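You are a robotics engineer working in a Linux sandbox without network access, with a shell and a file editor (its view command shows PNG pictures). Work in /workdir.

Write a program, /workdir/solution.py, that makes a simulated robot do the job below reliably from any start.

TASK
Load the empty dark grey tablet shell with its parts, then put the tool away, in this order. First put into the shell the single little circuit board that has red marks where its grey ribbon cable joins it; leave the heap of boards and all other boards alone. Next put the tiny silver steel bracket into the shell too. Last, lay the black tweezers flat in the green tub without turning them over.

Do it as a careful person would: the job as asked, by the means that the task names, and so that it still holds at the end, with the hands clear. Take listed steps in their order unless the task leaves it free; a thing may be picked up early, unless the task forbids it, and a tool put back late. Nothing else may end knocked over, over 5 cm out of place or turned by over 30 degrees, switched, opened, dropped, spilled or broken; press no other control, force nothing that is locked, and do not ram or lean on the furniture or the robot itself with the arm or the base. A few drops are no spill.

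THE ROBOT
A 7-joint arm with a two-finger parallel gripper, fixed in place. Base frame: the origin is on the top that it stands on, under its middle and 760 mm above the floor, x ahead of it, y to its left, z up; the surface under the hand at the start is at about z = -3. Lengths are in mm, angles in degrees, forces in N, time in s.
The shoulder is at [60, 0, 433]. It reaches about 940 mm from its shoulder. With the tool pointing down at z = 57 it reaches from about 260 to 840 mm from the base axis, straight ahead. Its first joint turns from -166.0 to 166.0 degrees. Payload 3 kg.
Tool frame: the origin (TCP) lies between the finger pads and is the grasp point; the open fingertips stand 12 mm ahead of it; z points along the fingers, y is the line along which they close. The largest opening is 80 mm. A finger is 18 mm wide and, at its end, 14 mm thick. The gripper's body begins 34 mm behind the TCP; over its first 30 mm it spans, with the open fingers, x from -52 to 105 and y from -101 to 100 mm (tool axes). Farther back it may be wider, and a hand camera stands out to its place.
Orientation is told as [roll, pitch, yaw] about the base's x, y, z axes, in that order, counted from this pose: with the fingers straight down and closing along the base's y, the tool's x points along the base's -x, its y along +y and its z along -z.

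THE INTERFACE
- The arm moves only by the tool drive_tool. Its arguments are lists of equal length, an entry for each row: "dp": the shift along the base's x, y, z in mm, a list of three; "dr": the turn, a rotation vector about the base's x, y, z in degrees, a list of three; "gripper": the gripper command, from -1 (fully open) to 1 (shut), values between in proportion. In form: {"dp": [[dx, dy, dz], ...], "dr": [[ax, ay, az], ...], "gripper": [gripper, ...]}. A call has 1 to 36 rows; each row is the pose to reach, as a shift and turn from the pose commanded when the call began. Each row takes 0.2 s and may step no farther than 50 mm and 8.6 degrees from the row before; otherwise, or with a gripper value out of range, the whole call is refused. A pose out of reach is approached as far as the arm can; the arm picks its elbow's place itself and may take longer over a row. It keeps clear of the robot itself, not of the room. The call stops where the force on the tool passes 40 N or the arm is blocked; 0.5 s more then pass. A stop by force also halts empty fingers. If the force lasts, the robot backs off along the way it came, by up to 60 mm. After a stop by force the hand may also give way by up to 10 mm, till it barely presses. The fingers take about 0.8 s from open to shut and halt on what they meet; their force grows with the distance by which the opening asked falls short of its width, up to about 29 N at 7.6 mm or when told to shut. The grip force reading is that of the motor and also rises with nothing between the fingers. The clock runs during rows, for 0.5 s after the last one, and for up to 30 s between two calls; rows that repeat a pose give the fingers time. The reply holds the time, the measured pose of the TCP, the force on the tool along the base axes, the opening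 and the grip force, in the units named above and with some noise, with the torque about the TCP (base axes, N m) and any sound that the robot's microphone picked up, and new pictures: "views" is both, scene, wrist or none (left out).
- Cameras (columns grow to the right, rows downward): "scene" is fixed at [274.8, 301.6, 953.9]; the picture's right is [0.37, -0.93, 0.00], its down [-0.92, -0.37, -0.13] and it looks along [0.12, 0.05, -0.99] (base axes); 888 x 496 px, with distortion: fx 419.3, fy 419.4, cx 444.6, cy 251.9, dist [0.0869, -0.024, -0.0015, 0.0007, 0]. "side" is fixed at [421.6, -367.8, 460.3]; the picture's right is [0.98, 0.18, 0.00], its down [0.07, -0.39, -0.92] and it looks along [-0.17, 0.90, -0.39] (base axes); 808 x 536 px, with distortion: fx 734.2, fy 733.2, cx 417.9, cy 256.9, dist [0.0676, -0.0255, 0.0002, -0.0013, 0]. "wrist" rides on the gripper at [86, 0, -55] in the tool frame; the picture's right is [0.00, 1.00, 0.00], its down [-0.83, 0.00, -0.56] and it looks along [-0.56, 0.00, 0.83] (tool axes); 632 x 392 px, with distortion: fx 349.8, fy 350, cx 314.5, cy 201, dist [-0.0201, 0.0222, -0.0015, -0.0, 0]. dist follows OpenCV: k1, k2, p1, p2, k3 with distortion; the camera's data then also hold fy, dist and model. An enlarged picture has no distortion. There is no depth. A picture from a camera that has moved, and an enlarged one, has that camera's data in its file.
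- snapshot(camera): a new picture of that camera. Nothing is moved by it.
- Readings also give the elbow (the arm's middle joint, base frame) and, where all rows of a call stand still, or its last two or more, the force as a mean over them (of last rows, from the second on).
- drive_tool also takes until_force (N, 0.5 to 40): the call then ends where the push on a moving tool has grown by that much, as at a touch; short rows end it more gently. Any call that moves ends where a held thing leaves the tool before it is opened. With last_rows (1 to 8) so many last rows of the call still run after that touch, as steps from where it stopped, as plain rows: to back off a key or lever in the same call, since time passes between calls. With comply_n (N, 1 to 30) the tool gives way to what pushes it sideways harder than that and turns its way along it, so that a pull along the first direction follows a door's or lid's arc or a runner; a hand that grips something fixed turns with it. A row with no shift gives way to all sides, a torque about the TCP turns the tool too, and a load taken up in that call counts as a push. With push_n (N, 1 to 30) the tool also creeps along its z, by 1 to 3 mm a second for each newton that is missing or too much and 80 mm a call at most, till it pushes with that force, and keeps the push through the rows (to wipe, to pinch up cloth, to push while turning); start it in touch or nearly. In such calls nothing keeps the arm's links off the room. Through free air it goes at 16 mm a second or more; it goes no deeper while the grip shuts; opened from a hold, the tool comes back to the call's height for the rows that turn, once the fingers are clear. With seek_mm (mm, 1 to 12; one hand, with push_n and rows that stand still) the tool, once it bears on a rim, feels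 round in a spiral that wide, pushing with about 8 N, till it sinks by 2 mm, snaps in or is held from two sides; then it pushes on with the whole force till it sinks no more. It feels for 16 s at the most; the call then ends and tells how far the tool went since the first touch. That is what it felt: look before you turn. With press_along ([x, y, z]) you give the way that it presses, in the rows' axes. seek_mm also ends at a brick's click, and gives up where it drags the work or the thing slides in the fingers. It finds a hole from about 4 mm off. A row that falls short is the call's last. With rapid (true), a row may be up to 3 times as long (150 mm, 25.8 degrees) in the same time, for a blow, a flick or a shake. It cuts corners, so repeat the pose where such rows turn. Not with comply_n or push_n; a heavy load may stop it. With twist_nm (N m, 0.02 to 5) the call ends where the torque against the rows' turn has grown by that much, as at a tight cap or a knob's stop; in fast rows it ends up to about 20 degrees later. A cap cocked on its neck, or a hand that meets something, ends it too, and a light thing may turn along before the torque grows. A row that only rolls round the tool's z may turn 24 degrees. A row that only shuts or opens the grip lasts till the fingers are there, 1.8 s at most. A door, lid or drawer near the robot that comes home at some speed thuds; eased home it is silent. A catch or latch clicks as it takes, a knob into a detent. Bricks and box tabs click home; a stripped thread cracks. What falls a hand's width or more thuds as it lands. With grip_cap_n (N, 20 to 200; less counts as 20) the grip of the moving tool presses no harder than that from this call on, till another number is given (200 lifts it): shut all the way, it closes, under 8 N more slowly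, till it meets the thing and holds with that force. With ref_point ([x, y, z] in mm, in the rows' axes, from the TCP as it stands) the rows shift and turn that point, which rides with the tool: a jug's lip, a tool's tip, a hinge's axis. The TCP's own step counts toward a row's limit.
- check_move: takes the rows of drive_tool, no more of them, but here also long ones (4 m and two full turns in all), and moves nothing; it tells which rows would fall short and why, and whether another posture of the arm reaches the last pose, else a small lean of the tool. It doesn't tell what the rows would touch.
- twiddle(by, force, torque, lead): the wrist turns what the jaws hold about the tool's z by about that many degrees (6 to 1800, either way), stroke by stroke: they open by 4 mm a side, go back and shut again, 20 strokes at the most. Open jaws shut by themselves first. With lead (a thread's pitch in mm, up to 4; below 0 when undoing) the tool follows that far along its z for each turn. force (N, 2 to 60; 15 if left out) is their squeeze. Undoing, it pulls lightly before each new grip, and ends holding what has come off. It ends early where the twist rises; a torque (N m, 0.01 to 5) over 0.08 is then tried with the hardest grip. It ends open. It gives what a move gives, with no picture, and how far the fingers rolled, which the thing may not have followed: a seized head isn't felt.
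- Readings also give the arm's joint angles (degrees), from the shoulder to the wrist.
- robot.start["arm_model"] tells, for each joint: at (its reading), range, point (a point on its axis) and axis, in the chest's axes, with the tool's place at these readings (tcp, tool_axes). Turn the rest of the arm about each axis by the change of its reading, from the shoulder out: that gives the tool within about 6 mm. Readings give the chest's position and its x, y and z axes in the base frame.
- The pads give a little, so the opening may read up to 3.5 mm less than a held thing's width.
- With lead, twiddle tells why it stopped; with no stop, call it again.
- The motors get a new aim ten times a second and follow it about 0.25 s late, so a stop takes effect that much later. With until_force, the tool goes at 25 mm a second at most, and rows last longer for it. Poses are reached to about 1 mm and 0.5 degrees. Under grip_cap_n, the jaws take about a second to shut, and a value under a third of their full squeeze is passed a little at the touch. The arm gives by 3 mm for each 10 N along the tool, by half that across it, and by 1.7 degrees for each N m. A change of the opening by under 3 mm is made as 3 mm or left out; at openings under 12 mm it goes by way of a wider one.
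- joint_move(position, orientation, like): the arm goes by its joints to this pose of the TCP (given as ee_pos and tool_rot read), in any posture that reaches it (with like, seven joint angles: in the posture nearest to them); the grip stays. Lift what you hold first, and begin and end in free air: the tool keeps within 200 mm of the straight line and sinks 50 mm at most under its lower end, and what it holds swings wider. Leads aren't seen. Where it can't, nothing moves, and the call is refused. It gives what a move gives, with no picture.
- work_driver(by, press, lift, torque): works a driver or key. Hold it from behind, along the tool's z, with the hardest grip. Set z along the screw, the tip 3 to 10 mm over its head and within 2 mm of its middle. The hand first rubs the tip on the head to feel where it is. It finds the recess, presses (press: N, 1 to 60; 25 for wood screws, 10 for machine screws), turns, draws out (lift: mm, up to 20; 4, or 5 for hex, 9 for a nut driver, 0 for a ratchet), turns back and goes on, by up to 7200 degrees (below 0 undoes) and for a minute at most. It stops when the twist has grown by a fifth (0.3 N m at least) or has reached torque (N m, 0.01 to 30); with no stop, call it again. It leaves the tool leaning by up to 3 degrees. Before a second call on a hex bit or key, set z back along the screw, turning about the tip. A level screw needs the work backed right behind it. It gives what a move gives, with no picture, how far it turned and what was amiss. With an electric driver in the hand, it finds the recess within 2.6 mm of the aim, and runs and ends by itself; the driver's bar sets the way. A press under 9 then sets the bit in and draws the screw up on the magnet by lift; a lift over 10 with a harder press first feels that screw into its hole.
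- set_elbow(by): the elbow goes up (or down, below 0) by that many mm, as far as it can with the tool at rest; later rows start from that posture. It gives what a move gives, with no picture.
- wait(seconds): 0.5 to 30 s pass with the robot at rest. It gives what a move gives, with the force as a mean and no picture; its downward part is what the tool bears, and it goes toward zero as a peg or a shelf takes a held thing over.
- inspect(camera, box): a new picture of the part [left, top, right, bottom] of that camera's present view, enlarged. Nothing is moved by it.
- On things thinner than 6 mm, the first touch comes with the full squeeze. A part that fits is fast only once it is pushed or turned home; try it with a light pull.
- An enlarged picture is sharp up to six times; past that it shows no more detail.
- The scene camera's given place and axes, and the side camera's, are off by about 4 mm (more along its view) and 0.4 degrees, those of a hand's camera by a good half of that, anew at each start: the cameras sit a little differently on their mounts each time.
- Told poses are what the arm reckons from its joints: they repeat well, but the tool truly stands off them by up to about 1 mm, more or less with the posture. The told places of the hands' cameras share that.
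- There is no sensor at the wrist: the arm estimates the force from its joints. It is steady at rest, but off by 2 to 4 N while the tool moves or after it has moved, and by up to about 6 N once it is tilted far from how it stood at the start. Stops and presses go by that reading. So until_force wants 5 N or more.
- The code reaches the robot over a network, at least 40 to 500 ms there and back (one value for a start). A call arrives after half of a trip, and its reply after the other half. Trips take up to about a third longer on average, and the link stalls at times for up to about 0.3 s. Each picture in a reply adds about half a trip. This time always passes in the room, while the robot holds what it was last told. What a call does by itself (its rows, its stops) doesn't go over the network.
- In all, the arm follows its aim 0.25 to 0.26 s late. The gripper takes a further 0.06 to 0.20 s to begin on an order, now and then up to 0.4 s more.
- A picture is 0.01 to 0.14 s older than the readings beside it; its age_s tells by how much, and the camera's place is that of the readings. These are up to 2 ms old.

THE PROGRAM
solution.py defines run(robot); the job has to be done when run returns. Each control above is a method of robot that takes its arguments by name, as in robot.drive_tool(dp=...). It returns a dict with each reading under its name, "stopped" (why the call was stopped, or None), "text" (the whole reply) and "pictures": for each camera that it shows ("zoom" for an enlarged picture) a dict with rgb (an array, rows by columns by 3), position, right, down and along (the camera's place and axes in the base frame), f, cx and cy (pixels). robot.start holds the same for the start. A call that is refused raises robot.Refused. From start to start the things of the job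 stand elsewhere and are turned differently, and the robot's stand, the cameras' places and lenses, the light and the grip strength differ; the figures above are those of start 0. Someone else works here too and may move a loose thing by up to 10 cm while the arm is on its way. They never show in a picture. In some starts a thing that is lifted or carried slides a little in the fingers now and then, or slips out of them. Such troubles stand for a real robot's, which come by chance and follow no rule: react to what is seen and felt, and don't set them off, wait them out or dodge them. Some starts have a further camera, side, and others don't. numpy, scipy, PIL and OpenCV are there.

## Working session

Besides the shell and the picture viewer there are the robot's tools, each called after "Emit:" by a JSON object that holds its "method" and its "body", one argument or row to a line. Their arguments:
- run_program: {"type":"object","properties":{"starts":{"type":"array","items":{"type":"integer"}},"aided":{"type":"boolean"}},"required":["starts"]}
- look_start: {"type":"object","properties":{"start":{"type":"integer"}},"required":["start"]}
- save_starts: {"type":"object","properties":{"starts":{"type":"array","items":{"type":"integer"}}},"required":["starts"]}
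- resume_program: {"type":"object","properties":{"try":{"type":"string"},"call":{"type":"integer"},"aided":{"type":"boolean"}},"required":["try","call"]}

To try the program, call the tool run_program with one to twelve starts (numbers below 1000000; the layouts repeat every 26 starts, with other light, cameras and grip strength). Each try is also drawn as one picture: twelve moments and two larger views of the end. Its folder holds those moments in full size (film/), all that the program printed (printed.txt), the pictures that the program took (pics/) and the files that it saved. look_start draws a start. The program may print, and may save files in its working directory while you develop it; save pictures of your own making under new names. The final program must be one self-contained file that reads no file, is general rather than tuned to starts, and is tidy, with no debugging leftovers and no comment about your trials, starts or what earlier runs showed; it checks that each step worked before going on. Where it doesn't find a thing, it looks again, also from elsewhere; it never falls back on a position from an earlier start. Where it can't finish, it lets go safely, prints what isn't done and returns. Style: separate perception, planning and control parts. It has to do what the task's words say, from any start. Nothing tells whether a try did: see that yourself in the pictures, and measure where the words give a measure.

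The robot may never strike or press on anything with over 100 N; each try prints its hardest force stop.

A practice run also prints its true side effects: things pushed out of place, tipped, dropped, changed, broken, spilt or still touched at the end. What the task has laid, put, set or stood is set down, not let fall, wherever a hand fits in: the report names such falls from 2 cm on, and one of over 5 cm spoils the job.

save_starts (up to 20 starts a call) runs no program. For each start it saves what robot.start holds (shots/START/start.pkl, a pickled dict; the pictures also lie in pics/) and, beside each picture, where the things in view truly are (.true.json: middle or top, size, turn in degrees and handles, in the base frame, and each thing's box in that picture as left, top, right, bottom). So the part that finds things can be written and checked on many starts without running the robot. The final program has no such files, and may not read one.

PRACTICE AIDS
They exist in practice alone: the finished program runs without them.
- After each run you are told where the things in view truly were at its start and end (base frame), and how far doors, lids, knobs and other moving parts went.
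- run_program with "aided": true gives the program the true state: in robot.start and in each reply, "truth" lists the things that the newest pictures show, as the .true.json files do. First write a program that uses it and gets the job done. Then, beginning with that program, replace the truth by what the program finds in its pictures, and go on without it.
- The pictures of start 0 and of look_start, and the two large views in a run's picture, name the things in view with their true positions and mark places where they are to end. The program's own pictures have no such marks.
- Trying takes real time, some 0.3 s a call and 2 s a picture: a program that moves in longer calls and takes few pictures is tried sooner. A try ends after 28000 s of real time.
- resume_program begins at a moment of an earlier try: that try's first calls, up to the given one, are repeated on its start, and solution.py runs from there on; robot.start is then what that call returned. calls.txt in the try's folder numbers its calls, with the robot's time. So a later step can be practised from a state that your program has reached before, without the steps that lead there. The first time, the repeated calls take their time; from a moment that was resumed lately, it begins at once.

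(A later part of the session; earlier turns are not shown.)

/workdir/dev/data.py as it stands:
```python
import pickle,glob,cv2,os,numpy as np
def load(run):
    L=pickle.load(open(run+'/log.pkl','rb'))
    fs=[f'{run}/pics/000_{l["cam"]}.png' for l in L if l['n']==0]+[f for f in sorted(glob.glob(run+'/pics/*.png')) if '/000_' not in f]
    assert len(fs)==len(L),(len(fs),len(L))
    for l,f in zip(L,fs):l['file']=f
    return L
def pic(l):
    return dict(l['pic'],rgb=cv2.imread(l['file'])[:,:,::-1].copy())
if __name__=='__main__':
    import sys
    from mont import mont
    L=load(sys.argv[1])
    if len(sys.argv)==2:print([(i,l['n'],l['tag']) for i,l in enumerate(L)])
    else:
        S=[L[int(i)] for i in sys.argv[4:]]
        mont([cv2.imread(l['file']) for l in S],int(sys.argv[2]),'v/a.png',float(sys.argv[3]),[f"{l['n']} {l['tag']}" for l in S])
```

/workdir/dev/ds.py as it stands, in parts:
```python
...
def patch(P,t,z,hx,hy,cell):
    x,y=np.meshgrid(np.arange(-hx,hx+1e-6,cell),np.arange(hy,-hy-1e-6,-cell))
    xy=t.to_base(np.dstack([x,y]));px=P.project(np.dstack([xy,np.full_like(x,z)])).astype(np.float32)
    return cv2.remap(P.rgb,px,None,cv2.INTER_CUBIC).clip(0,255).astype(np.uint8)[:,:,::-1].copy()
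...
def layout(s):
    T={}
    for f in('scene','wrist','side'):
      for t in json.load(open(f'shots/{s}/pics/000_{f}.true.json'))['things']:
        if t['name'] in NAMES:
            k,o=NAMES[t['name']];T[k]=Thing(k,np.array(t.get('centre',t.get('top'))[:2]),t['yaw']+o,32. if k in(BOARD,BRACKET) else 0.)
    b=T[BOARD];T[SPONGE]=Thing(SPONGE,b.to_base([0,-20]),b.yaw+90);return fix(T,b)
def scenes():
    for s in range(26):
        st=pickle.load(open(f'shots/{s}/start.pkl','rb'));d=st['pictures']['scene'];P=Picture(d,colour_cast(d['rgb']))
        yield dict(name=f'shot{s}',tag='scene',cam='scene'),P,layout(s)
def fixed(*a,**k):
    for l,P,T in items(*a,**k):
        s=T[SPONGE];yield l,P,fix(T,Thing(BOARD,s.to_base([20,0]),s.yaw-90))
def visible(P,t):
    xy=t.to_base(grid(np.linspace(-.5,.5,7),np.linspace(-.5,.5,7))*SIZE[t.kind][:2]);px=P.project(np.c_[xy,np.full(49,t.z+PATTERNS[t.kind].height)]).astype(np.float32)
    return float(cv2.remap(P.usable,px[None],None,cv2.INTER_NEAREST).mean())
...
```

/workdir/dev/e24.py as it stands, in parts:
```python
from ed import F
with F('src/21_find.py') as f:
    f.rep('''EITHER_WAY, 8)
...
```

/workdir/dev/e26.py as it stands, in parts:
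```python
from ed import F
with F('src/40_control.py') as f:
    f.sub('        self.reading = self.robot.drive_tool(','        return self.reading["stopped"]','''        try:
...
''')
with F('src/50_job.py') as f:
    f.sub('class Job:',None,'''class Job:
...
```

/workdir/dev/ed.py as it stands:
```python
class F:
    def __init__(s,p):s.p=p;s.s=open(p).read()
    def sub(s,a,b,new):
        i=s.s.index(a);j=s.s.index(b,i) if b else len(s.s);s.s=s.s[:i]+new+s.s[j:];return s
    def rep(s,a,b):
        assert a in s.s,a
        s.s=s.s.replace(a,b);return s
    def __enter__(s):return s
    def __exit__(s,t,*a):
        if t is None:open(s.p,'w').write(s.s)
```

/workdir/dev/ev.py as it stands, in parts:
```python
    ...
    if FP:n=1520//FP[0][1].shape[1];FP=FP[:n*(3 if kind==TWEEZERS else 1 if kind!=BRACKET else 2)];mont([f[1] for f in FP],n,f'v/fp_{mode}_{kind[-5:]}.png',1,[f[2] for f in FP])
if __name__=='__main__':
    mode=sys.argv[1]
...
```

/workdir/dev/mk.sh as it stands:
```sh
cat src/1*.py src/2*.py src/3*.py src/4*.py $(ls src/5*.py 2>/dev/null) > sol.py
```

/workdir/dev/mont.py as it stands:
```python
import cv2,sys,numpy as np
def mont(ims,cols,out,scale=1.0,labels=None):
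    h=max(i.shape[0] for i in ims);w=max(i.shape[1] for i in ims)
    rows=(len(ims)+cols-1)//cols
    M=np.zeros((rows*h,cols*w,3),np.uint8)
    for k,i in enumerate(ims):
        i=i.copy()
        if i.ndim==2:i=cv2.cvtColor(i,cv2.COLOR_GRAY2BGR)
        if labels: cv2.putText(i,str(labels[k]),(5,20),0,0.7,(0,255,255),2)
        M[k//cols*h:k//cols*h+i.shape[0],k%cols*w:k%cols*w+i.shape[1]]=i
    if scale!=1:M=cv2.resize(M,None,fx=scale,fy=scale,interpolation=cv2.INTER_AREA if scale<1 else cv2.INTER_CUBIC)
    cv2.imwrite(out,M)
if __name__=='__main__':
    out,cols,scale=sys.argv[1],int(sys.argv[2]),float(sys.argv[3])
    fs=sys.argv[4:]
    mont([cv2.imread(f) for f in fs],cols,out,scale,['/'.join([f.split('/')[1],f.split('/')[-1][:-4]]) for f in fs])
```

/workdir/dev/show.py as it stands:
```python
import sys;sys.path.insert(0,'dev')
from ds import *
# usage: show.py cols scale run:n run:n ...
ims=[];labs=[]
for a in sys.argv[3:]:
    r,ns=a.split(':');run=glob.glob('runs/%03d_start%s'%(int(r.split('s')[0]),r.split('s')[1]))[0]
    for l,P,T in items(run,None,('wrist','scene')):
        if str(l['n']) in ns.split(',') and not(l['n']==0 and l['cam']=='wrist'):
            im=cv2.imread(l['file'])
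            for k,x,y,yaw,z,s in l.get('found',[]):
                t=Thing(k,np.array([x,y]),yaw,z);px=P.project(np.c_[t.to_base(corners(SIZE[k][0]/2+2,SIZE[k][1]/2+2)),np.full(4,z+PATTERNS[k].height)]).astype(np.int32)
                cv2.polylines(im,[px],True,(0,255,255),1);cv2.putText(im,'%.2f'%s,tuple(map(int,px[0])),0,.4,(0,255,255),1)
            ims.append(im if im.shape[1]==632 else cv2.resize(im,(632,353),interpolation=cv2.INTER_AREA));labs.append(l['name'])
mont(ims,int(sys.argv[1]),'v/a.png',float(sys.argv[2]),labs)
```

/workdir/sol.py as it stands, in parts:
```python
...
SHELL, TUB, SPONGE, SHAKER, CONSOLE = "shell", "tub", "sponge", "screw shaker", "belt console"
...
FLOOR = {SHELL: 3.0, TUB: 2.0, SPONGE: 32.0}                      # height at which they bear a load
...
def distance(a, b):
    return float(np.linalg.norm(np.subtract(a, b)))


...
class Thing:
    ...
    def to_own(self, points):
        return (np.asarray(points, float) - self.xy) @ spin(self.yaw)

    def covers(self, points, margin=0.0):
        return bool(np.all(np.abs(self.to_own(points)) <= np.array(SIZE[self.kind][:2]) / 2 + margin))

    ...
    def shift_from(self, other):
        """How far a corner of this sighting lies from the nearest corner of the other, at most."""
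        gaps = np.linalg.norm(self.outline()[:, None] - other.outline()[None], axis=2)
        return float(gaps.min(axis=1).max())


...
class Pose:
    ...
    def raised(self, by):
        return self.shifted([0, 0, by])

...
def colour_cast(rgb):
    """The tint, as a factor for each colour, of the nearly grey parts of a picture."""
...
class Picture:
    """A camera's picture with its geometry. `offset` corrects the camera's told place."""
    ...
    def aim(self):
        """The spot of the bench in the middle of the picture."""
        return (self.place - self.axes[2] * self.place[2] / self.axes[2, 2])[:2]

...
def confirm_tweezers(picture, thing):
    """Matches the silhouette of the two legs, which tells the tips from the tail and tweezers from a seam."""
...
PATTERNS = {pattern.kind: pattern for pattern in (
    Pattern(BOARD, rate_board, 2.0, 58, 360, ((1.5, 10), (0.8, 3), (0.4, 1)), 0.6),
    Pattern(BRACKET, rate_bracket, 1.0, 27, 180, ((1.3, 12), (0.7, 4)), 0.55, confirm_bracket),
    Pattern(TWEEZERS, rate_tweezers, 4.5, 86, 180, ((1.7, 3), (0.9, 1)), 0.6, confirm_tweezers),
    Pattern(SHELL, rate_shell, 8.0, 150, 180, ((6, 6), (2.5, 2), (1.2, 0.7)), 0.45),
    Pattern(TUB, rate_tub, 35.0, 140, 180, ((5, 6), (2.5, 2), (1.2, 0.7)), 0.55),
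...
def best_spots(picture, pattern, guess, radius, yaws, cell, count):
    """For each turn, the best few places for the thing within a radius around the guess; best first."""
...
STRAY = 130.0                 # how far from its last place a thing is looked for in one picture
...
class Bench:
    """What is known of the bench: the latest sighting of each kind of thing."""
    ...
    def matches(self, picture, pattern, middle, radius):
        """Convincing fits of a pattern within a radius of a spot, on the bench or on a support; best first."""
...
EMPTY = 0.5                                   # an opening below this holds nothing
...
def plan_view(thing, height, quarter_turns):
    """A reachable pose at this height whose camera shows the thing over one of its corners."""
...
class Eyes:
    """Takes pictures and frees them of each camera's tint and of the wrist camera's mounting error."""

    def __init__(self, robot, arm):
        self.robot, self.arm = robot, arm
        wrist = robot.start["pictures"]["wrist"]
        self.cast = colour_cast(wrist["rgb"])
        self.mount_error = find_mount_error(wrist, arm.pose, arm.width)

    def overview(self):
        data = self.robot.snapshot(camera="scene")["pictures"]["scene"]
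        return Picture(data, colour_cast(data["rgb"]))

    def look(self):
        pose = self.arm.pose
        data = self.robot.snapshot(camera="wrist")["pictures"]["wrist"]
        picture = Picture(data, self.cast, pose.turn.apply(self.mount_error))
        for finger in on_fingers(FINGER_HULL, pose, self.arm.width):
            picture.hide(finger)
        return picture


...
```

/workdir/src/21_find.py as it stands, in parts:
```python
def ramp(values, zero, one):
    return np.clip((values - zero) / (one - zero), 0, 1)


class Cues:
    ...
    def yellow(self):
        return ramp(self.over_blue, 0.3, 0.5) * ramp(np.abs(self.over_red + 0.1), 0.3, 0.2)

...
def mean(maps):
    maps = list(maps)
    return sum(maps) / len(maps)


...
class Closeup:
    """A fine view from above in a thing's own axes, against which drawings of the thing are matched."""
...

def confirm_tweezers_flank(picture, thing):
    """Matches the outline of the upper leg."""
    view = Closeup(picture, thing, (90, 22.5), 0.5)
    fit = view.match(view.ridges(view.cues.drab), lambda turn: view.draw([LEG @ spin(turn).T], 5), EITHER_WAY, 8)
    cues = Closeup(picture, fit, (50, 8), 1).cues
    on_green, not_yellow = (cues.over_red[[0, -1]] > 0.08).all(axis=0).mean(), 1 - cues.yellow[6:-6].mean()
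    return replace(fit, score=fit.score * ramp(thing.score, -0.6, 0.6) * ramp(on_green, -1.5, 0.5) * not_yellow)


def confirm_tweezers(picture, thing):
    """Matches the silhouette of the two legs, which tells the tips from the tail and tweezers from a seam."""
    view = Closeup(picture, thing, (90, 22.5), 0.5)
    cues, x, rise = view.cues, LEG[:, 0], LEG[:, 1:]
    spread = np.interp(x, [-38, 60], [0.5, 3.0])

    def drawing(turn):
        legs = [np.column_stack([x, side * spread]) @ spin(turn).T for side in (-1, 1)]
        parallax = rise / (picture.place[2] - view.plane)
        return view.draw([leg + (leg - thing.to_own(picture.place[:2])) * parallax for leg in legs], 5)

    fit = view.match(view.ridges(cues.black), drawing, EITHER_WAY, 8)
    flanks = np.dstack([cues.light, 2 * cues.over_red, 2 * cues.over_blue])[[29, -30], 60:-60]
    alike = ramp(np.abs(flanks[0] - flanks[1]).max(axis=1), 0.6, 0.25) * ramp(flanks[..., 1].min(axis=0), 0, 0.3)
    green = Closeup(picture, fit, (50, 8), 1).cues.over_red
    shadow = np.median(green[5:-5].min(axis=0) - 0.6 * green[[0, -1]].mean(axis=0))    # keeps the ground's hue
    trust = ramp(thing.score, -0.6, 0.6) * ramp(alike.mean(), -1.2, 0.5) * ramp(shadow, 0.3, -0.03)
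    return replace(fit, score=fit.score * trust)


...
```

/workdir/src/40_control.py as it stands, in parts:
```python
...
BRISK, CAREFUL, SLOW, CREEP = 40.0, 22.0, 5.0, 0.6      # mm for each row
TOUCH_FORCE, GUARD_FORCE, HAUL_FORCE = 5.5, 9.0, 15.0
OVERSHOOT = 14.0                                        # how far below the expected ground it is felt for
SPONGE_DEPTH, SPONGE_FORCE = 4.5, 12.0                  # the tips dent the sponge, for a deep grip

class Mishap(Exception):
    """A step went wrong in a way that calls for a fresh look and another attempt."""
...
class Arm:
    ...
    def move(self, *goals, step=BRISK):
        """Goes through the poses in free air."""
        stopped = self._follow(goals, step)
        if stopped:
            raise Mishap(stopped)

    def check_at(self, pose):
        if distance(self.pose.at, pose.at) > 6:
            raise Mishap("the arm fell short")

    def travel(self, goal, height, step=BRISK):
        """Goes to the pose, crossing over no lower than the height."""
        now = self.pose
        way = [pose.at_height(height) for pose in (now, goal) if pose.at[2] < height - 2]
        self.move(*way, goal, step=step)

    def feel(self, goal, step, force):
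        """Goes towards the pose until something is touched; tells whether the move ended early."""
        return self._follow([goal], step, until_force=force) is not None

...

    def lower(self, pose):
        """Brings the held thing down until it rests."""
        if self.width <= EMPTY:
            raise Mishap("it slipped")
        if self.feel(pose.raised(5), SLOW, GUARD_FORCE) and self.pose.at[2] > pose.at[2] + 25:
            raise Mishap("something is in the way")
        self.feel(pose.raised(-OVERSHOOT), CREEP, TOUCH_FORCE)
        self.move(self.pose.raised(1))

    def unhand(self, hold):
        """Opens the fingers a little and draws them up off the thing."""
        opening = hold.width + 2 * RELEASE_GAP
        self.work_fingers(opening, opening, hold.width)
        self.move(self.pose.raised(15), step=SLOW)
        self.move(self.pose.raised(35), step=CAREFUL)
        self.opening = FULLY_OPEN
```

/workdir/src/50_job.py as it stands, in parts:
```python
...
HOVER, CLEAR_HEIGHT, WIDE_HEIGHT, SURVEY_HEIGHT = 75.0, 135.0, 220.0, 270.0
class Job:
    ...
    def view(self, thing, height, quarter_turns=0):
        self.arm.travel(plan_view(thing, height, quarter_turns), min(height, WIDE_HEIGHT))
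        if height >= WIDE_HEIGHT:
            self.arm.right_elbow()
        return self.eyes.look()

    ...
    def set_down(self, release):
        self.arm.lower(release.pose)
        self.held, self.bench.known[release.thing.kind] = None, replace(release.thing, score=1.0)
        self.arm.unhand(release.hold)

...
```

View /workdir/v/a.png

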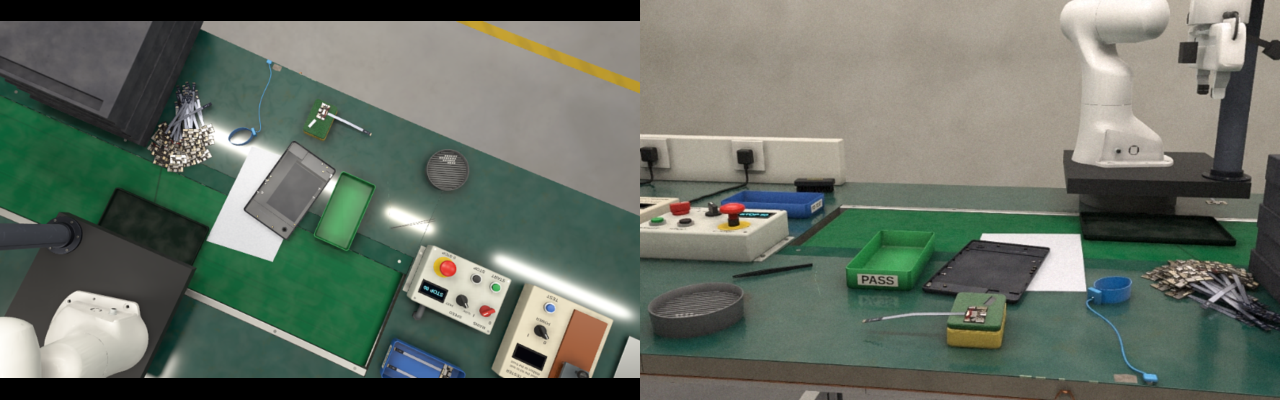

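```bash
cd /workdir && export PYTHONPATH=$PYTHONPATH:dev && python3 - <<'E'
from ed import F
with F('src/40_control.py') as f:
    f.rep('''    def check_at(self, pose):
        if distance(self.pose.at, pose.at) > 6:''','''    def check_at(self, pose, tolerance=6.0):
        if distance(self.pose.at, pose.at) > tolerance:''')
    f.sub('    def lower(self, pose):','    def unhand','''    def lower(self, release):
        """Brings the held thing down to the ground. The light shell is not pressed on, lest it slide."""
        pose, in_shell = release.pose, release.thing.z == FLOOR[SHELL]
        if self.width <= EMPTY:
            raise Mishap("it slipped")
        if self.feel(pose.raised(6), SLOW, GUARD_FORCE) and self.pose.at[2] > pose.at[2] + 25:
            raise Mishap("something is in the way")
        if self.feel(pose.raised(SHELL_GAP if in_shell else -OVERSHOOT), CREEP, TOUCH_FORCE):
            self.move(self.pose.raised(1))

''')
    f.rep('SPONGE_DEPTH, SPONGE_FORCE =','SHELL_GAP = 2.0\nSPONGE_DEPTH, SPONGE_FORCE =')
with F('src/50_job.py') as f:
    f.rep('self.arm.lower(release.pose)','self.arm.lower(release)')
    f.rep('''        self.arm.travel(plan_view(thing, height, quarter_turns), min(height, WIDE_HEIGHT))
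''','''        pose = plan_view(thing, height, quarter_turns)
        self.arm.travel(pose, min(height, WIDE_HEIGHT))
        if thing.score > 0:                     # a mere sweep makes do with any pose
            self.arm.check_at(pose, STRAY)
''')
E
bash dev/mk.sh; python3 dev/story.py 23s71 | tail -30 | cut -c1-900; python3 dev/show.py 2 1 23s71:89,91,93,95
```

```text
023_start71 bo#8=1.19/3 bo#10=1.09/2 w23.7@30 {z3 t2} bo#31=1.13/2 br#35=1.05/2 br#37=.75/2 w25.0@30 {z4 t0} br#58=.74/3 tw#63- tw#65- tw#67- tw#71- tw#73- tw#75- tw#79- tw#81- tw#85- tw#87- tw#89=.67/4 tw#91=.76/2 tw#93- w1.0@-0 {z2 t1} tw#111=1.05/3 bo#115=1.14/2 br#119=.71/3 [Done]
```

View /workdir/v/a.png

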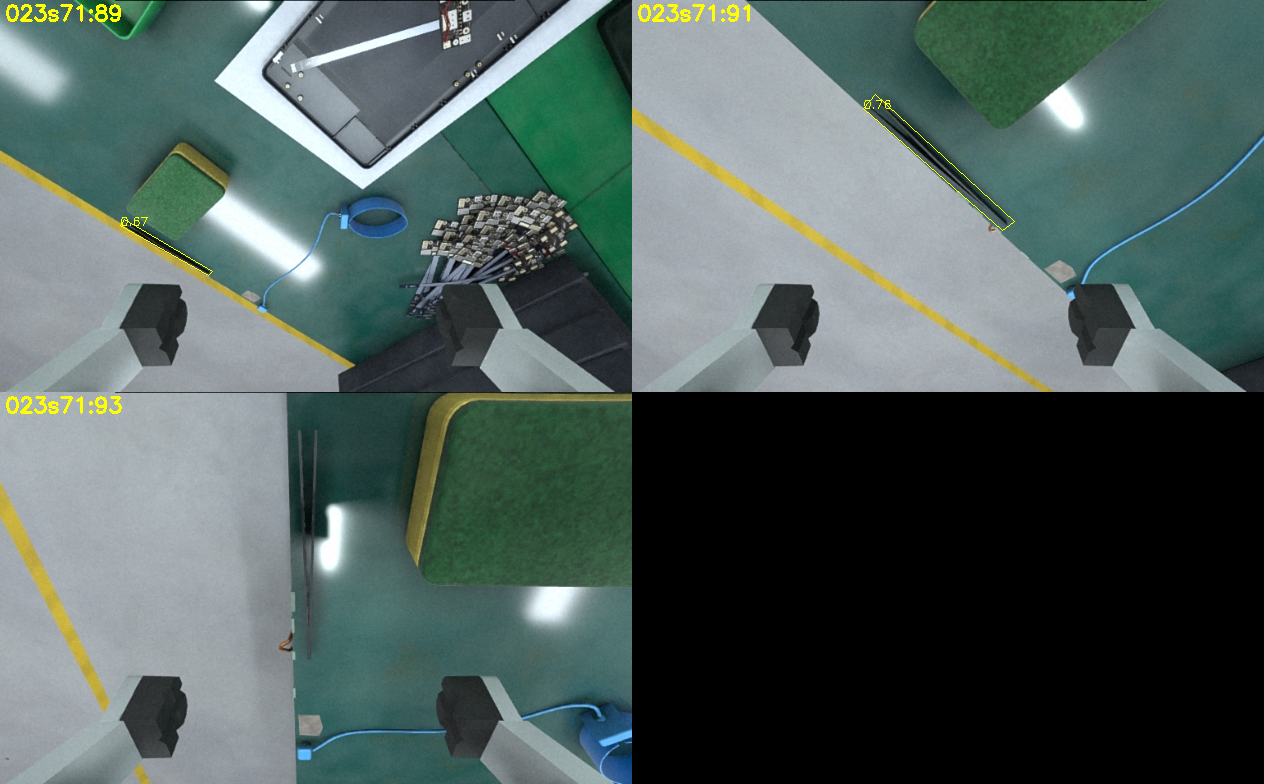

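```bash
cd /workdir && cat dev/t9.py; ls dev; cat > dev/t12.py <<'E'
import sys;sys.path.insert(0,'dev')
from ds import *
import sol
def parts(P,t):
    pat=PATTERNS[TWEEZERS]
    g=replace(t,z=0.)
    a=best_spots(P,pat,g,6,t.yaw+np.arange(-3,4,3),1.7,1)[0]
    b=best_spots(P,pat,a,5,a.yaw+np.arange(-3,4),.9,1)[0]
    log=[];r=sol.ramp
    def rp(v,z,o):
        x=r(v,z,o)
        if np.ndim(v)==0:log.append((round(float(v),2),round(float(x),2)))
        return x
    sol.ramp=rp;c=confirm_tweezers(P,b);sol.ramp=r
    return f'{a.score:.2f} {b.score:.2f} {c.score:.2f} err {c.shift_from(t):.0f} {log}'
ims=[]
for s in (19,1007):
    st=pickle.load(open(f'shots/{s}/start.pkl','rb'));d=st['pictures']['scene'];P=Picture(d,colour_cast(d['rgb']));t=layout(s)[TWEEZERS]
    print(s,parts(P,t));ims.append(patch(P,t,4,100,30,.5))
for pat in('runs/*start19','runs/*start45','runs/*start71'):
  for l,P,T in fixed(pat,cams=('wrist','scene')):
    t=T[TWEEZERS]
    if visible(P,t)>.9 and not T[TUB].covers(t.xy) and t.z<5:print(l['name'],l['cam'],round(P.place[2]),round(distance(P.aim(),t.xy)),parts(P,t));ims.append(patch(P,t,4,100,30,.5))
while len(ims)%3:ims.append(0*ims[0])
cv2.imwrite('v/a.png',np.vstack([np.hstack(ims[i:i+3]) for i in range(0,len(ims),3)]))
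E
python3 dev/t12.py
```

```text
from ds import *
ims=[];labs=[]
for l,P,T in scenes():
    B=Bench(P)
    print(l['name'],' '.join(f"{k[:3]}:"+(f"{B.known[k].score:.2f}/{(distance(B.known[k].xy,T[k].xy) if k==SHAKER else B.known[k].shift_from(T[k])):.0f}" if k in B.known else f'---v{visible(P,T[k]):.1f}') for k in (*LANDMARKS,TWEEZERS)))
    if l['name'] in('shot16','shot10','shot20','shot6'):
        P.rgb[...,2]*=P.usable;ims.append(draw(P,[B.known[k] for k in LANDMARKS if k in B.known]));labs.append(l['name'])
mont(ims,2,'v/a.png',1,labs)
aided_job.py
data.py
dev.sh
ds.py
e.py
e20.py
e21.py
e22.py
e23.py
e24.py
e25.py
e26.py
ed.py
edit1.py
ev.py
fp.sh
lib0.py
mk.sh
mont.py
plan_all.py
show.py
slides.py
spy.py
story.py
summ.py
t1.py
t10.py
t11.py
t12.py
t13.py
t2.py
t3.py
t4.py
t5.py
t6.py
t7.py
t8.py
t9.py
x1.py
x2.py
x3.py
x4.py
19 0.82 0.85 0.58 err 5 [(0.85, 1.0), (0.05, 0.74), (0.01, 0.87)]
1007 0.00 0.03 0.11 err 13 [(0.03, 0.53), (0.88, 1.0), (-0.0, 0.91)]
009s45:0 scene 968 326 0.81 0.82 0.76 err 6 [(0.82, 1.0), (0.69, 1.0), (0.01, 0.89)]
009s45:0 wrist 385 202 0.95 0.99 0.66 err 3 [(0.99, 1.0), (0.0, 0.71), (-0.07, 1.0)]
009s45:4 wrist 328 300 0.92 1.00 0.52 err 9 [(1.0, 1.0), (0.0, 0.71), (-0.06, 1.0)]
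009s45:6 wrist 328 91 0.90 0.92 0.68 err 2 [(0.92, 1.0), (0.02, 0.72), (-0.07, 1.0)]
009s45:8 wrist 174 49 0.99 1.00 0.66 err 1 [(1.0, 1.0), (0.01, 0.71), (-0.07, 1.0)]
009s45:16 wrist 173 68 0.95 0.97 0.66 err 2 [(0.97, 1.0), (0.0, 0.71), (-0.08, 1.0)]
009s45:50 wrist 166 22 0.68 0.76 0.58 err 3 [(0.76, 1.0), (0.44, 0.97), (-0.05, 1.0)]
009s45:52 wrist 106 12 0.86 0.91 0.69 err 2 [(0.91, 1.0), (0.42, 0.95), (-0.17, 1.0)]
023s71:0 scene 931 296 0.96 0.96 0.76 err 7 [(0.96, 1.0), (0.18, 0.81), (-0.03, 1.0)]
023s71:1 scene 931 296 0.95 0.96 0.76 err 7 [(0.96, 1.0), (0.16, 0.8), (-0.03, 1.0)]
023s71:8 wrist 198 59 0.97 0.99 0.69 err 5 [(0.99, 1.0), (0.09, 0.76), (-0.01, 0.95)]
023s71:10 wrist 182 65 0.98 0.99 0.68 err 3 [(0.99, 1.0), (0.02, 0.72), (-0.14, 1.0)]
023s71:59 scene 931 296 0.95 0.95 0.75 err 7 [(0.95, 1.0), (0.16, 0.8), (-0.04, 1.0)]
023s71:79 wrist 333 280 0.91 0.99 0.68 err 3 [(0.99, 1.0), (0.01, 0.71), (-0.08, 1.0)]
023s71:89 wrist 333 196 0.97 0.97 0.67 err 5 [(0.97, 1.0), (0.0, 0.71), (-0.1, 1.0)]
023s71:91 wrist 198 24 0.97 0.97 0.75 err 3 [(0.97, 1.0), (0.22, 0.84), (-0.09, 1.0)]
023s71:93 wrist 149 16 0.80 0.84 0.58 err 5 [(0.84, 1.0), (0.42, 0.96), (-0.07, 1.0)]
```

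View /workdir/v/a.png

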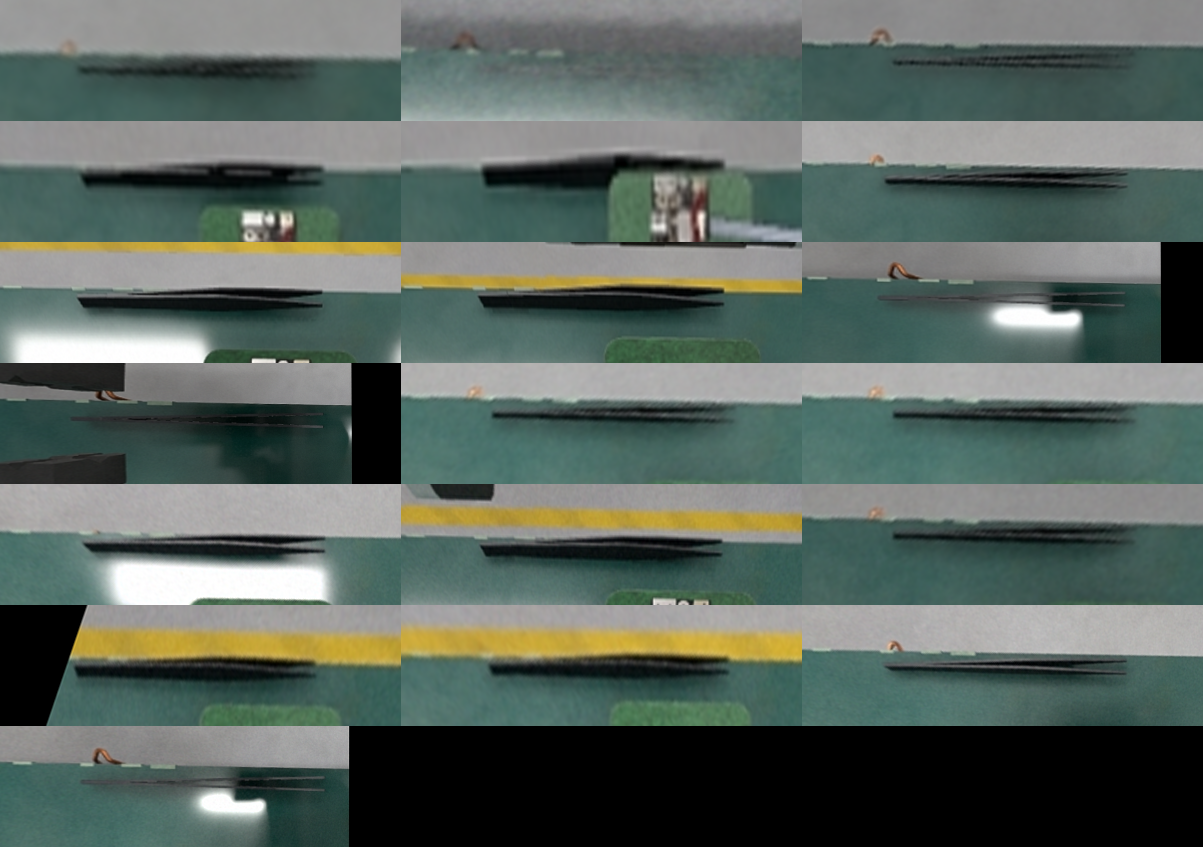

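```bash
cd /workdir && cat dev/ev.py | head -50; cat > dev/t14.py <<'E'
import sys;sys.path.insert(0,'dev')
from ds import *
import sol
from multiprocessing import Pool
def one(a):
    out=[]
    src=scenes() if a=='scenes' else fixed(a,cams=('wrist','scene'))
    for l,P,T in src:
        t=T.get(TWEEZERS)
        if t is None or t.score>30:continue
        if l['cam']=='wrist' and 'tweezers' not in l['tag'] and P.place[2]<280:continue
        if l['cam']=='scene' and l.get('n',0)==1:continue
        B=Bench.__new__(Bench);B.known={k:T[k] for k in (TUB,SHELL,CONSOLE,SPONGE)};B.dropped=set();B.middle=T[TUB].xy;B.radius=450.
        mid,rad=(B.middle,450) if l['cam']=='scene' else (P.aim(),260 if P.place[2]>280 else 130)
        pat=replace(PATTERNS[TWEEZERS],confirm=lambda p,t:t,enough=0.05)
        for c in B.matches(P,pat,mid,rad):
            if c.z>0:continue
            f=confirm_tweezers(P,c)
            true=f.shift_from(t)<15
            if f.score>0.3 or true:out.append((l['name'],l['cam'],P,c,t,true))
    return out
if __name__=='__main__':
    with Pool(2) as p:R=sum(p.map(one,['scenes']+[r for r in sorted(glob.glob('runs/0*')) if int(r[5:8])>=15]),[])
    for r in R:r[2].rgb=r[2].rgb.astype(np.uint8);r[2].usable=r[2].usable.astype(np.uint8)
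    pickle.dump(R,open('/tmp/tw.pkl','wb'));print(len(R),sum(r[5] for r in R))
E
time timeout 570 python3 dev/t14.py
```

```text
from ds import *
import time
cv2.setNumThreads(1)
def pc(a):return np.percentile(a,[0,5,50,95,100]).round(2) if len(a) else None
def ev(kind,src,radius,tol,show=None):
    good=[];err=[];bad=[];miss=[];ims=[];FP=[];t0=time.time();n=0
    for l,P,T in src:
        t=T[kind];t=replace(t,z=max(t.z,0))
        if kind==TWEEZERS and 'done' in l['tag']:pass
        v=0;v=visible(P,t);n+=1
        if kind==BRACKET:
            bb=T[BOARD];P.hide(np.c_[bb.to_base(corners(14,23)),[bb.z+2]*4]);P.hide(np.c_[bb.to_base(grid([13,80,148],[-6,6])),np.maximum(bb.z+np.repeat([2,-4,-18],2),4)])
        S=sightings(P,kind,P.aim(),radius,t.z,lambda x:280<np.linalg.norm(x.xy)<1100 and not(kind in(SHAKER,SPONGE) and (T[SHELL].covers(x.xy,25) or T[TUB].covers(x.xy,25))))
        d=lambda s:np.linalg.norm(s.xy-t.xy) if kind==SHAKER else s.shift_from(t)
        g=[s for s in S if d(s)<tol];b=[s for s in S if d(s)>=tol and (not g or np.linalg.norm(s.xy-t.xy)>SIZE[kind][0]/2 or s.score>g[0].score)]
        if g and v>.9:good.append(g[0].score);err.append(d(g[0]))
        if kind==TWEEZERS and g and abs(wrap(g[0].yaw-t.yaw))>90:miss.append('FLIP'+l['name'])
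        bad.append(b[0].score if b else 0);e=PATTERNS[kind].enough
        fp=b and b[0].score>e;fn=v>.9 and (not g or g[0].score<e)
        hx,hy,c={BOARD:(50,40,.7),BRACKET:(35,22,.5),TWEEZERS:(100,30,.8),SHAKER:(100,80,1.4),SPONGE:(80,60,1.1)}.get(kind,(160,120,1.3))
        if fp:FP.append((b[0].score,patch(P,b[0],b[0].z+PATTERNS[kind].height,hx,hy,c),'%.2f'%b[0].score))
        if fn:FP.append((9,patch(P,t,t.z+PATTERNS[kind].height,hx,hy,c),'miss %.2f'%(g[0].score if g else 0)))
        if fp or fn:miss.append(f"{l['name']}{'+%.2f'%b[0].score if fp else ''}{'-%.2f'%(g[0].score if g else 0) if fn else ''}");ims.append(draw(P,[t]+b[:1]))
    print(kind,n,'good',len(good),pc(good),'err',pc(err),'false',pc(bad),f'{(time.time()-t0)/n:.2f}s',len(miss),' '.join(miss[:10]),flush=True)
    FP=sorted(FP,key=lambda x:-x[0])
    if FP:n=1520//FP[0][1].shape[1];FP=FP[:n*(3 if kind==TWEEZERS else 1 if kind!=BRACKET else 2)];mont([f[1] for f in FP],n,f'v/fp_{mode}_{kind[-5:]}.png',1,[f[2] for f in FP])
if __name__=='__main__':
    mode=sys.argv[1]
    for k in sys.argv[2:]:
        k=globals()[k]
        if mode=='scene':ev(k,scenes(),700,30,'v/a.png')
        if mode=='survey':ev(k,fixed('runs/00[89]*',['survey','start','lost']),450,15 if k not in(BOARD,BRACKET) else 7,'v/a.png')
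        if mode=='close':ev(k,fixed('runs/00[89]*',['close','done'] if k not in (BOARD,BRACKET,TWEEZERS) else ['close '+k,'done '+k]+['low '+k]*(k!=TWEEZERS)),160,10 if k not in(BOARD,BRACKET) else 5,'v/a.png')
real	9m30.120s
user	0m4.280s
sys	0m2.082s
```

```bash
cd /workdir && pkill -f t14.py; export PYTHONPATH=$PYTHONPATH:dev; python3 - <<'E'
from ed import F
with F('dev/t14.py') as f:
    f.sub("    with Pool(2)",None,'''    cv2.setNumThreads(1);k=int(sys.argv[1]);R=[]
    import time
    for a in (['scenes']+[r for r in sorted(glob.glob('runs/0*')) if int(r[5:8])>=15])[k::2]:
        t0=time.time();o=one(a)
        for r in o:r[2].rgb=r[2].rgb.astype(np.uint8);r[2].usable=r[2].usable.astype(np.uint8)
        R+=o;print(a,len(o),round(time.time()-t0),flush=True)
    pickle.dump(R,open(f'/tmp/tw{k}.pkl','wb'));print(len(R),sum(r[5] for r in R))
''')
E
export OMP_NUM_THREADS=1 OPENBLAS_NUM_THREADS=1; python3 dev/t14.py 0 > /tmp/o0 2>&1 & python3 dev/t14.py 1 > /tmp/o1 2>&1; wait; tail -n 3 /tmp/o0 /tmp/o1
```

```text
Still running in the background as job /tmp/bash_jobs.1000/ff44d6ebedd6 (pid 6813).
```

```bash
cat /tmp/o0 /tmp/o1 | tr '\n' ';'; ls -d /workdir/runs/0* | wc -l; free -m
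```

```text
scenes 100 191;runs/015_start10 30 27;runs/015_start15 17 28;runs/015_start9 25 32;runs/017_start20 13 30;runs/017_start3 20 52;runs/018_start13 11 29;runs/018_start16 24 53;runs/018_start18 70 92;runs/019_start18 0 0;runs/021_start18 0 0;runs/015_start1 11 46;runs/015_start12 27 49;runs/015_start7 14 48;runs/016_start21 0 0;runs/017_start24 36 37;runs/017_start8 22 31;runs/018_start14 15 18;runs/018_start17 11 21;runs/018_start24 14 17;runs/020_start18 0 0;runs/022_start16 23 37;runs/022_start20 9 23;runs/022_start7 15 59;runs/023_start29 25 50;runs/023_start47 33 64;73
               total        used        free      shared  buff/cache   available
Mem:            3984         878        2742          13         590        3106
Swap:              0           0           0
```

```bash
cd /workdir && export PYTHONPATH=$PYTHONPATH:dev; cat > dev/t15.py <<'E'
import sys;sys.path.insert(0,'dev')
from ds import *
cv2.setNumThreads(1)
R=pickle.load(open('/tmp/tw0.pkl','rb'))+pickle.load(open('/tmp/tw1.pkl','rb'))
O=[]
for name,cam,P,c,t,true in R:
    import copy;P=copy.copy(P);P.rgb=P.rgb.astype(np.float32);P.usable=P.usable.astype(np.float32)
    f=confirm_tweezers(P,c);near=distance(f.xy,t.xy)<70 and abs(t.to_own(f.xy)[1])<10
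    if near and not true:continue
    O.append((f.score,true,cam,name,patch(P,f,4,100,30,.66),c.score))
for cam in('scene','wrist'):
    for tr in(True,False):
        s=np.array([o[0] for o in O if o[1]==tr and o[2]==cam]);print(cam,tr,len(s),np.percentile(s,[0,5,25,50,75,95,100]).round(2),(s>.6).sum())
Fp=sorted([o for o in O if not o[1]],key=lambda o:-o[0])[:25];Fn=sorted([o for o in O if o[1]],key=lambda o:o[0])[:25]
mont([o[4] for o in Fp+Fn],5,'v/a.png',1,[f'{o[0]:.2f} {o[5]:.2f} {o[2][0]} {o[3]}' for o in Fp+Fn])
E
python3 dev/t15.py
```

```text
scene True 56 [0.56 0.64 0.73 0.79 0.83 0.94 0.95] 55
scene False 318 [0.29 0.31 0.38 0.43 0.54 0.66 0.75] 45
wrist True 116 [0.34 0.6  0.76 0.89 0.94 0.96 0.96] 108
wrist False 173 [0.28 0.3  0.32 0.36 0.43 0.52 0.61] 1
```

View /workdir/v/a.png

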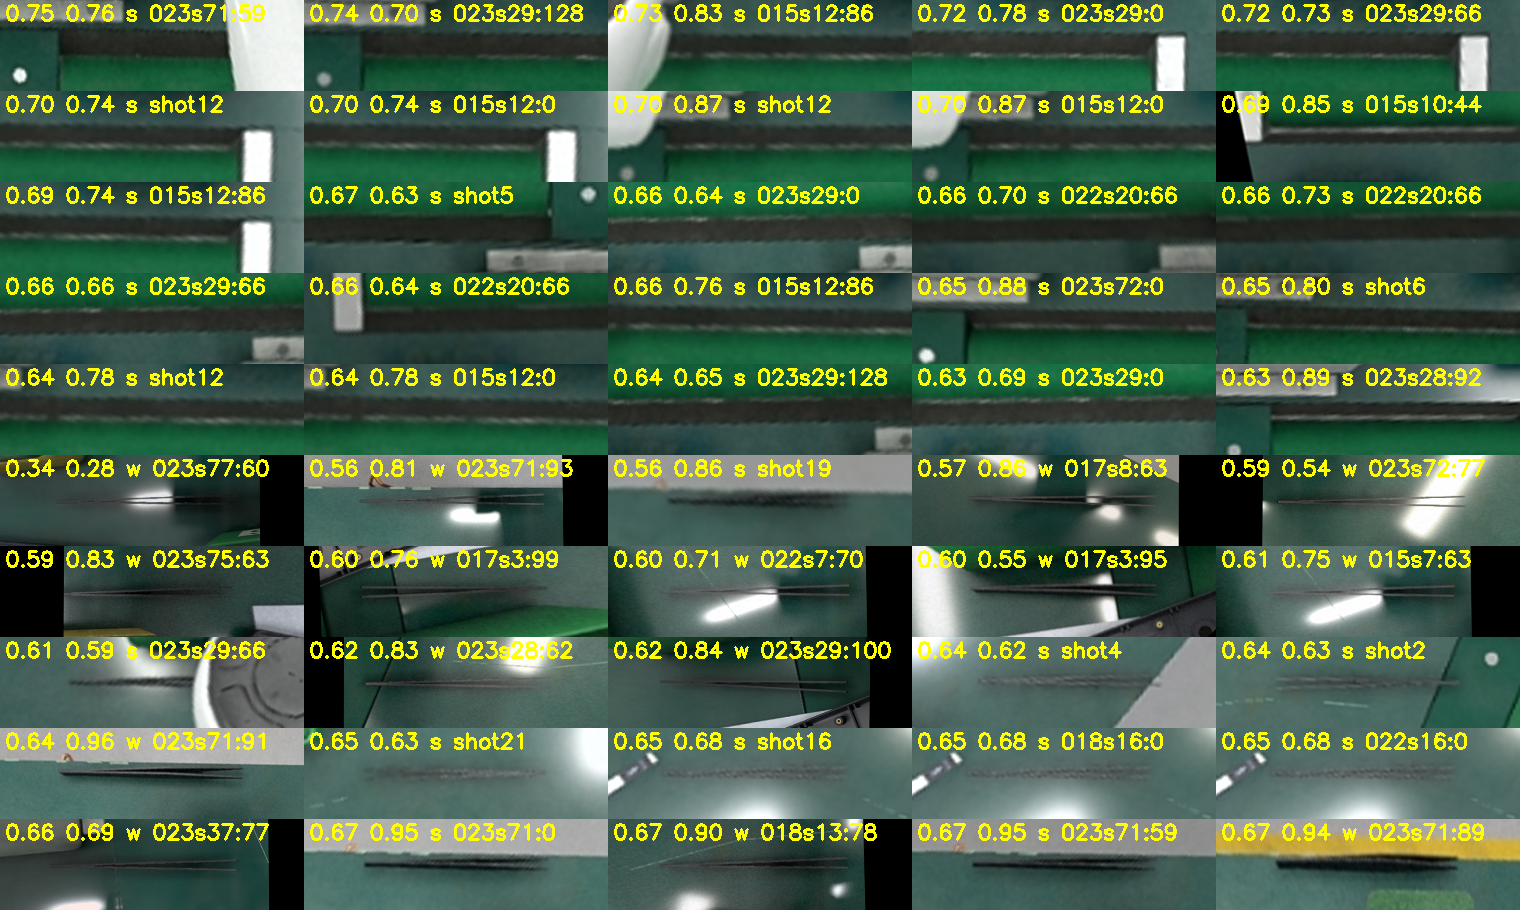

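```bash
cd /workdir && export PYTHONPATH=$PYTHONPATH:dev; python3 - <<'E'
from ed import F
with F('src/21_find.py') as f:
    f.rep('''def confirm_tweezers_flank(''','''def stands_free(picture, tweezers):
    """Near one where like or light ground flanks the tweezers, and no dark band runs on from either end."""
    cues = Closeup(picture, tweezers, (96, 14), 1).cues
    flanks = np.dstack([cues.light, 2 * cues.over_red, 2 * cues.over_blue])[[6, -7], 36:-36]
    alike = ramp(np.abs(flanks[0] - flanks[1]).max(axis=1), 0.6, 0.25) * ramp(flanks[..., 1].min(axis=0), 0, 0.3)
    brink = ramp(flanks[..., 0].max(axis=0), 4.7, 4.9) * ramp(flanks[..., 1].max(axis=0), 0.1, 0.3)
    ground = cues.open_ground * cues.shown
    band = (1 - ground[12:-12].min(axis=0)) * ground[:6].max(axis=0) * ground[-6:].max(axis=0)
    runs_on = max(band[:28].mean(), band[-28:].mean())
    return ramp(np.maximum(alike, 0.35 * brink).mean(), -1.2, 0.5) * ramp(runs_on, 1.7, 0.6)


def confirm_tweezers_flank(''')
    f.sub('''    flanks = np.dstack([cues.light, 2 * cues.over_red, 2 * cues.over_blue])[[29''','    green = Closeup','')
    f.rep('ramp(alike.mean(), -1.2, 0.5) * ramp(shadow','stands_free(picture, fit) * ramp(shadow')
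E
bash dev/mk.sh; python3 dev/t15.py
```

```text
scene True 56 [0.61 0.64 0.73 0.8  0.83 0.94 0.95] 56
scene False 318 [0.19 0.24 0.31 0.38 0.44 0.53 0.64] 5
wrist True 116 [0.34 0.6  0.77 0.89 0.94 0.96 0.96] 110
wrist False 173 [0.2  0.28 0.32 0.36 0.42 0.52 0.6 ] 2
```

View /workdir/v/a.png

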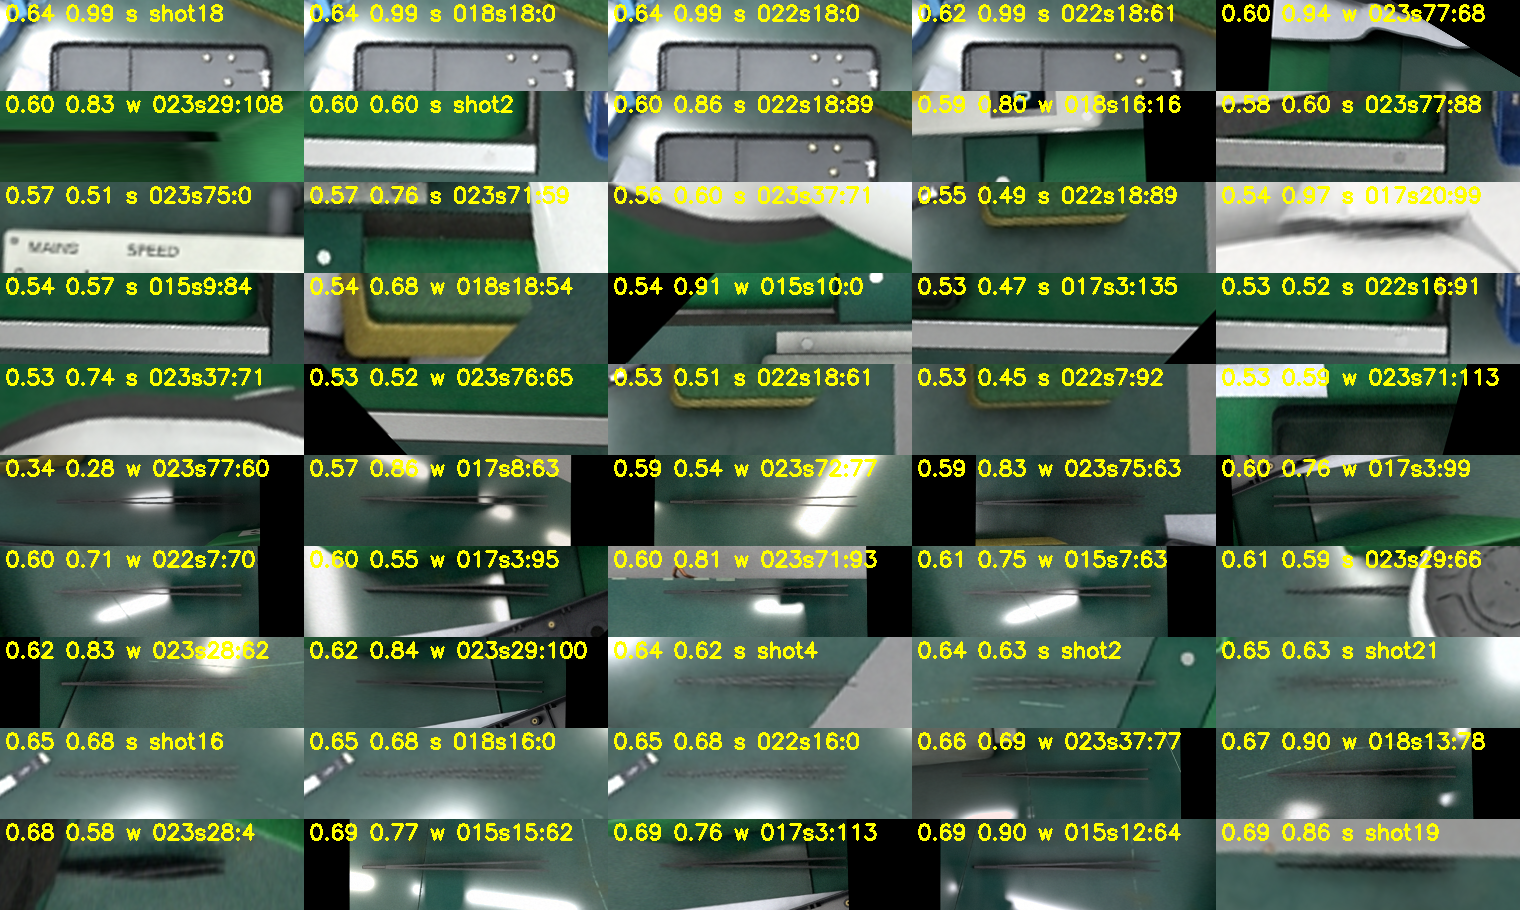

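```bash
cd /workdir && export PYTHONPATH=$PYTHONPATH:dev; cat dev/t11.py; python3 dev/t11.py 2>&1 | tail -20; python3 - <<'E'
from ed import F
with F('src/21_find.py') as f:
    f.sub('''    cues = Closeup(picture, fit, (50, 8), 1).cues
    on_green''','\n\ndef confirm_tweezers(','''    not_yellow = 1 - Closeup(picture, fit, (50, 2), 1).cues.yellow.mean()
    return replace(fit, score=fit.score * ramp(thing.score, -0.6, 0.6) * stands_free(picture, fit) * not_yellow)
''')
E
bash dev/mk.sh; python3 dev/t11.py 2>&1 | tail -20
```

```text
from ds import *
o=[];up=[];fp=[]
for l,P,T in fixed('runs/01[578]*',('tweezers',)):
    t=T.get(TWEEZERS)
    if not t:continue
    s=sightings(P,OVERTURNED[TWEEZERS],P.aim(),160,0.,lambda t:True)
    g=[x for x in s if x.shift_from(t)<25];b=[x for x in s if abs(t.to_own(x.xy)[1])>8 or distance(x.xy,t.xy)>100]
    if b:fp.append((round(float(b[0].score),2),l['name']))
    if visible(P,replace(t,z=0))>.9 and distance(P.aim(),t.xy)<150:
        (o if t.score>45 else up).append('%.2f/%.0f'%(g[0].score,g[0].shift_from(t)) if g else '-')
print('toppled',*o);print('upright',*up);print(sorted(fp)[::-1][:8],len(fp))
toppled 0.72/2 0.86/2 0.76/2 0.84/2 0.76/3 0.94/3 0.85/2 0.93/2 0.96/3 0.94/3 0.93/3 0.79/3 0.95/2 0.92/3 0.88/3 0.92/2
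upright 0.82/1 0.77/2 0.86/2 0.84/3 0.84/3 0.81/2 0.89/3 0.86/3 0.89/2 0.80/3 0.91/2 0.90/3 0.82/6 0.73/5 0.94/1 0.90/2 0.89/3 0.87/3 0.94/2 0.91/0 0.84/3 0.89/3 0.73/3 0.94/4 0.88/3 0.91/2 0.90/4 0.83/3 0.72/6 0.78/6 0.87/2 0.85/2 0.80/0 0.74/1 0.60/4 0.80/2 0.77/2 0.80/2 0.38/4 0.84/5 0.87/3 0.79/3 0.59/4 0.68/8 0.21/4 0.91/0 0.88/1 0.82/3 0.83/3 0.83/4 0.84/3 0.88/2 0.27/19 0.92/4 0.92/4 0.93/4 0.92/5 0.92/4 0.92/4 0.92/4 0.91/3 0.92/4 0.92/5 0.91/3 0.91/4 0.92/4 0.91/5 0.92/4 0.92/4 0.93/4 0.91/4 0.91/4 0.92/5 0.90/2
[(0.72, '018s13:112'), (0.69, '015s7:63'), (0.64, '015s9:80'), (0.64, '015s7:81'), (0.58, '015s12:62'), (0.53, '015s12:82'), (0.52, '018s14:136'), (0.5, '018s13:104')] 107
toppled 0.68/2 0.86/2 0.55/2 0.65/2 0.72/3 0.94/3 0.85/2 0.93/2 0.96/3 0.94/3 0.93/3 0.79/3 0.95/2 0.92/3 0.88/3 0.92/2
upright 0.82/1 0.77/2 0.86/2 0.84/3 0.84/3 0.81/2 0.89/3 0.86/3 0.89/2 0.80/3 0.91/2 0.90/3 0.82/6 0.73/5 0.94/1 0.90/2 0.89/3 0.87/3 0.94/2 0.91/0 0.78/3 0.89/3 0.73/3 0.94/4 0.88/3 0.91/2 0.90/4 0.83/3 0.72/6 0.75/6 0.85/2 0.85/2 0.80/0 0.65/1 0.60/4 0.80/2 0.71/2 0.80/2 0.38/4 0.84/5 0.87/3 0.79/3 0.59/4 0.48/8 0.13/4 0.91/0 0.88/1 0.82/3 0.83/3 0.83/4 0.84/3 0.88/2 0.27/19 0.92/4 0.92/4 0.93/4 0.92/5 0.92/4 0.92/4 0.92/4 0.91/3 0.92/4 0.92/5 0.91/3 0.91/4 0.92/4 0.91/5 0.92/4 0.92/4 0.93/4 0.91/4 0.91/4 0.92/5 0.90/2
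[(0.64, '015s12:82'), (0.61, '015s12:84'), (0.58, '015s7:81'), (0.57, '015s9:80'), (0.53, '018s14:144'), (0.53, '018s13:112'), (0.5, '018s14:136'), (0.5, '017s20:95')] 107
```

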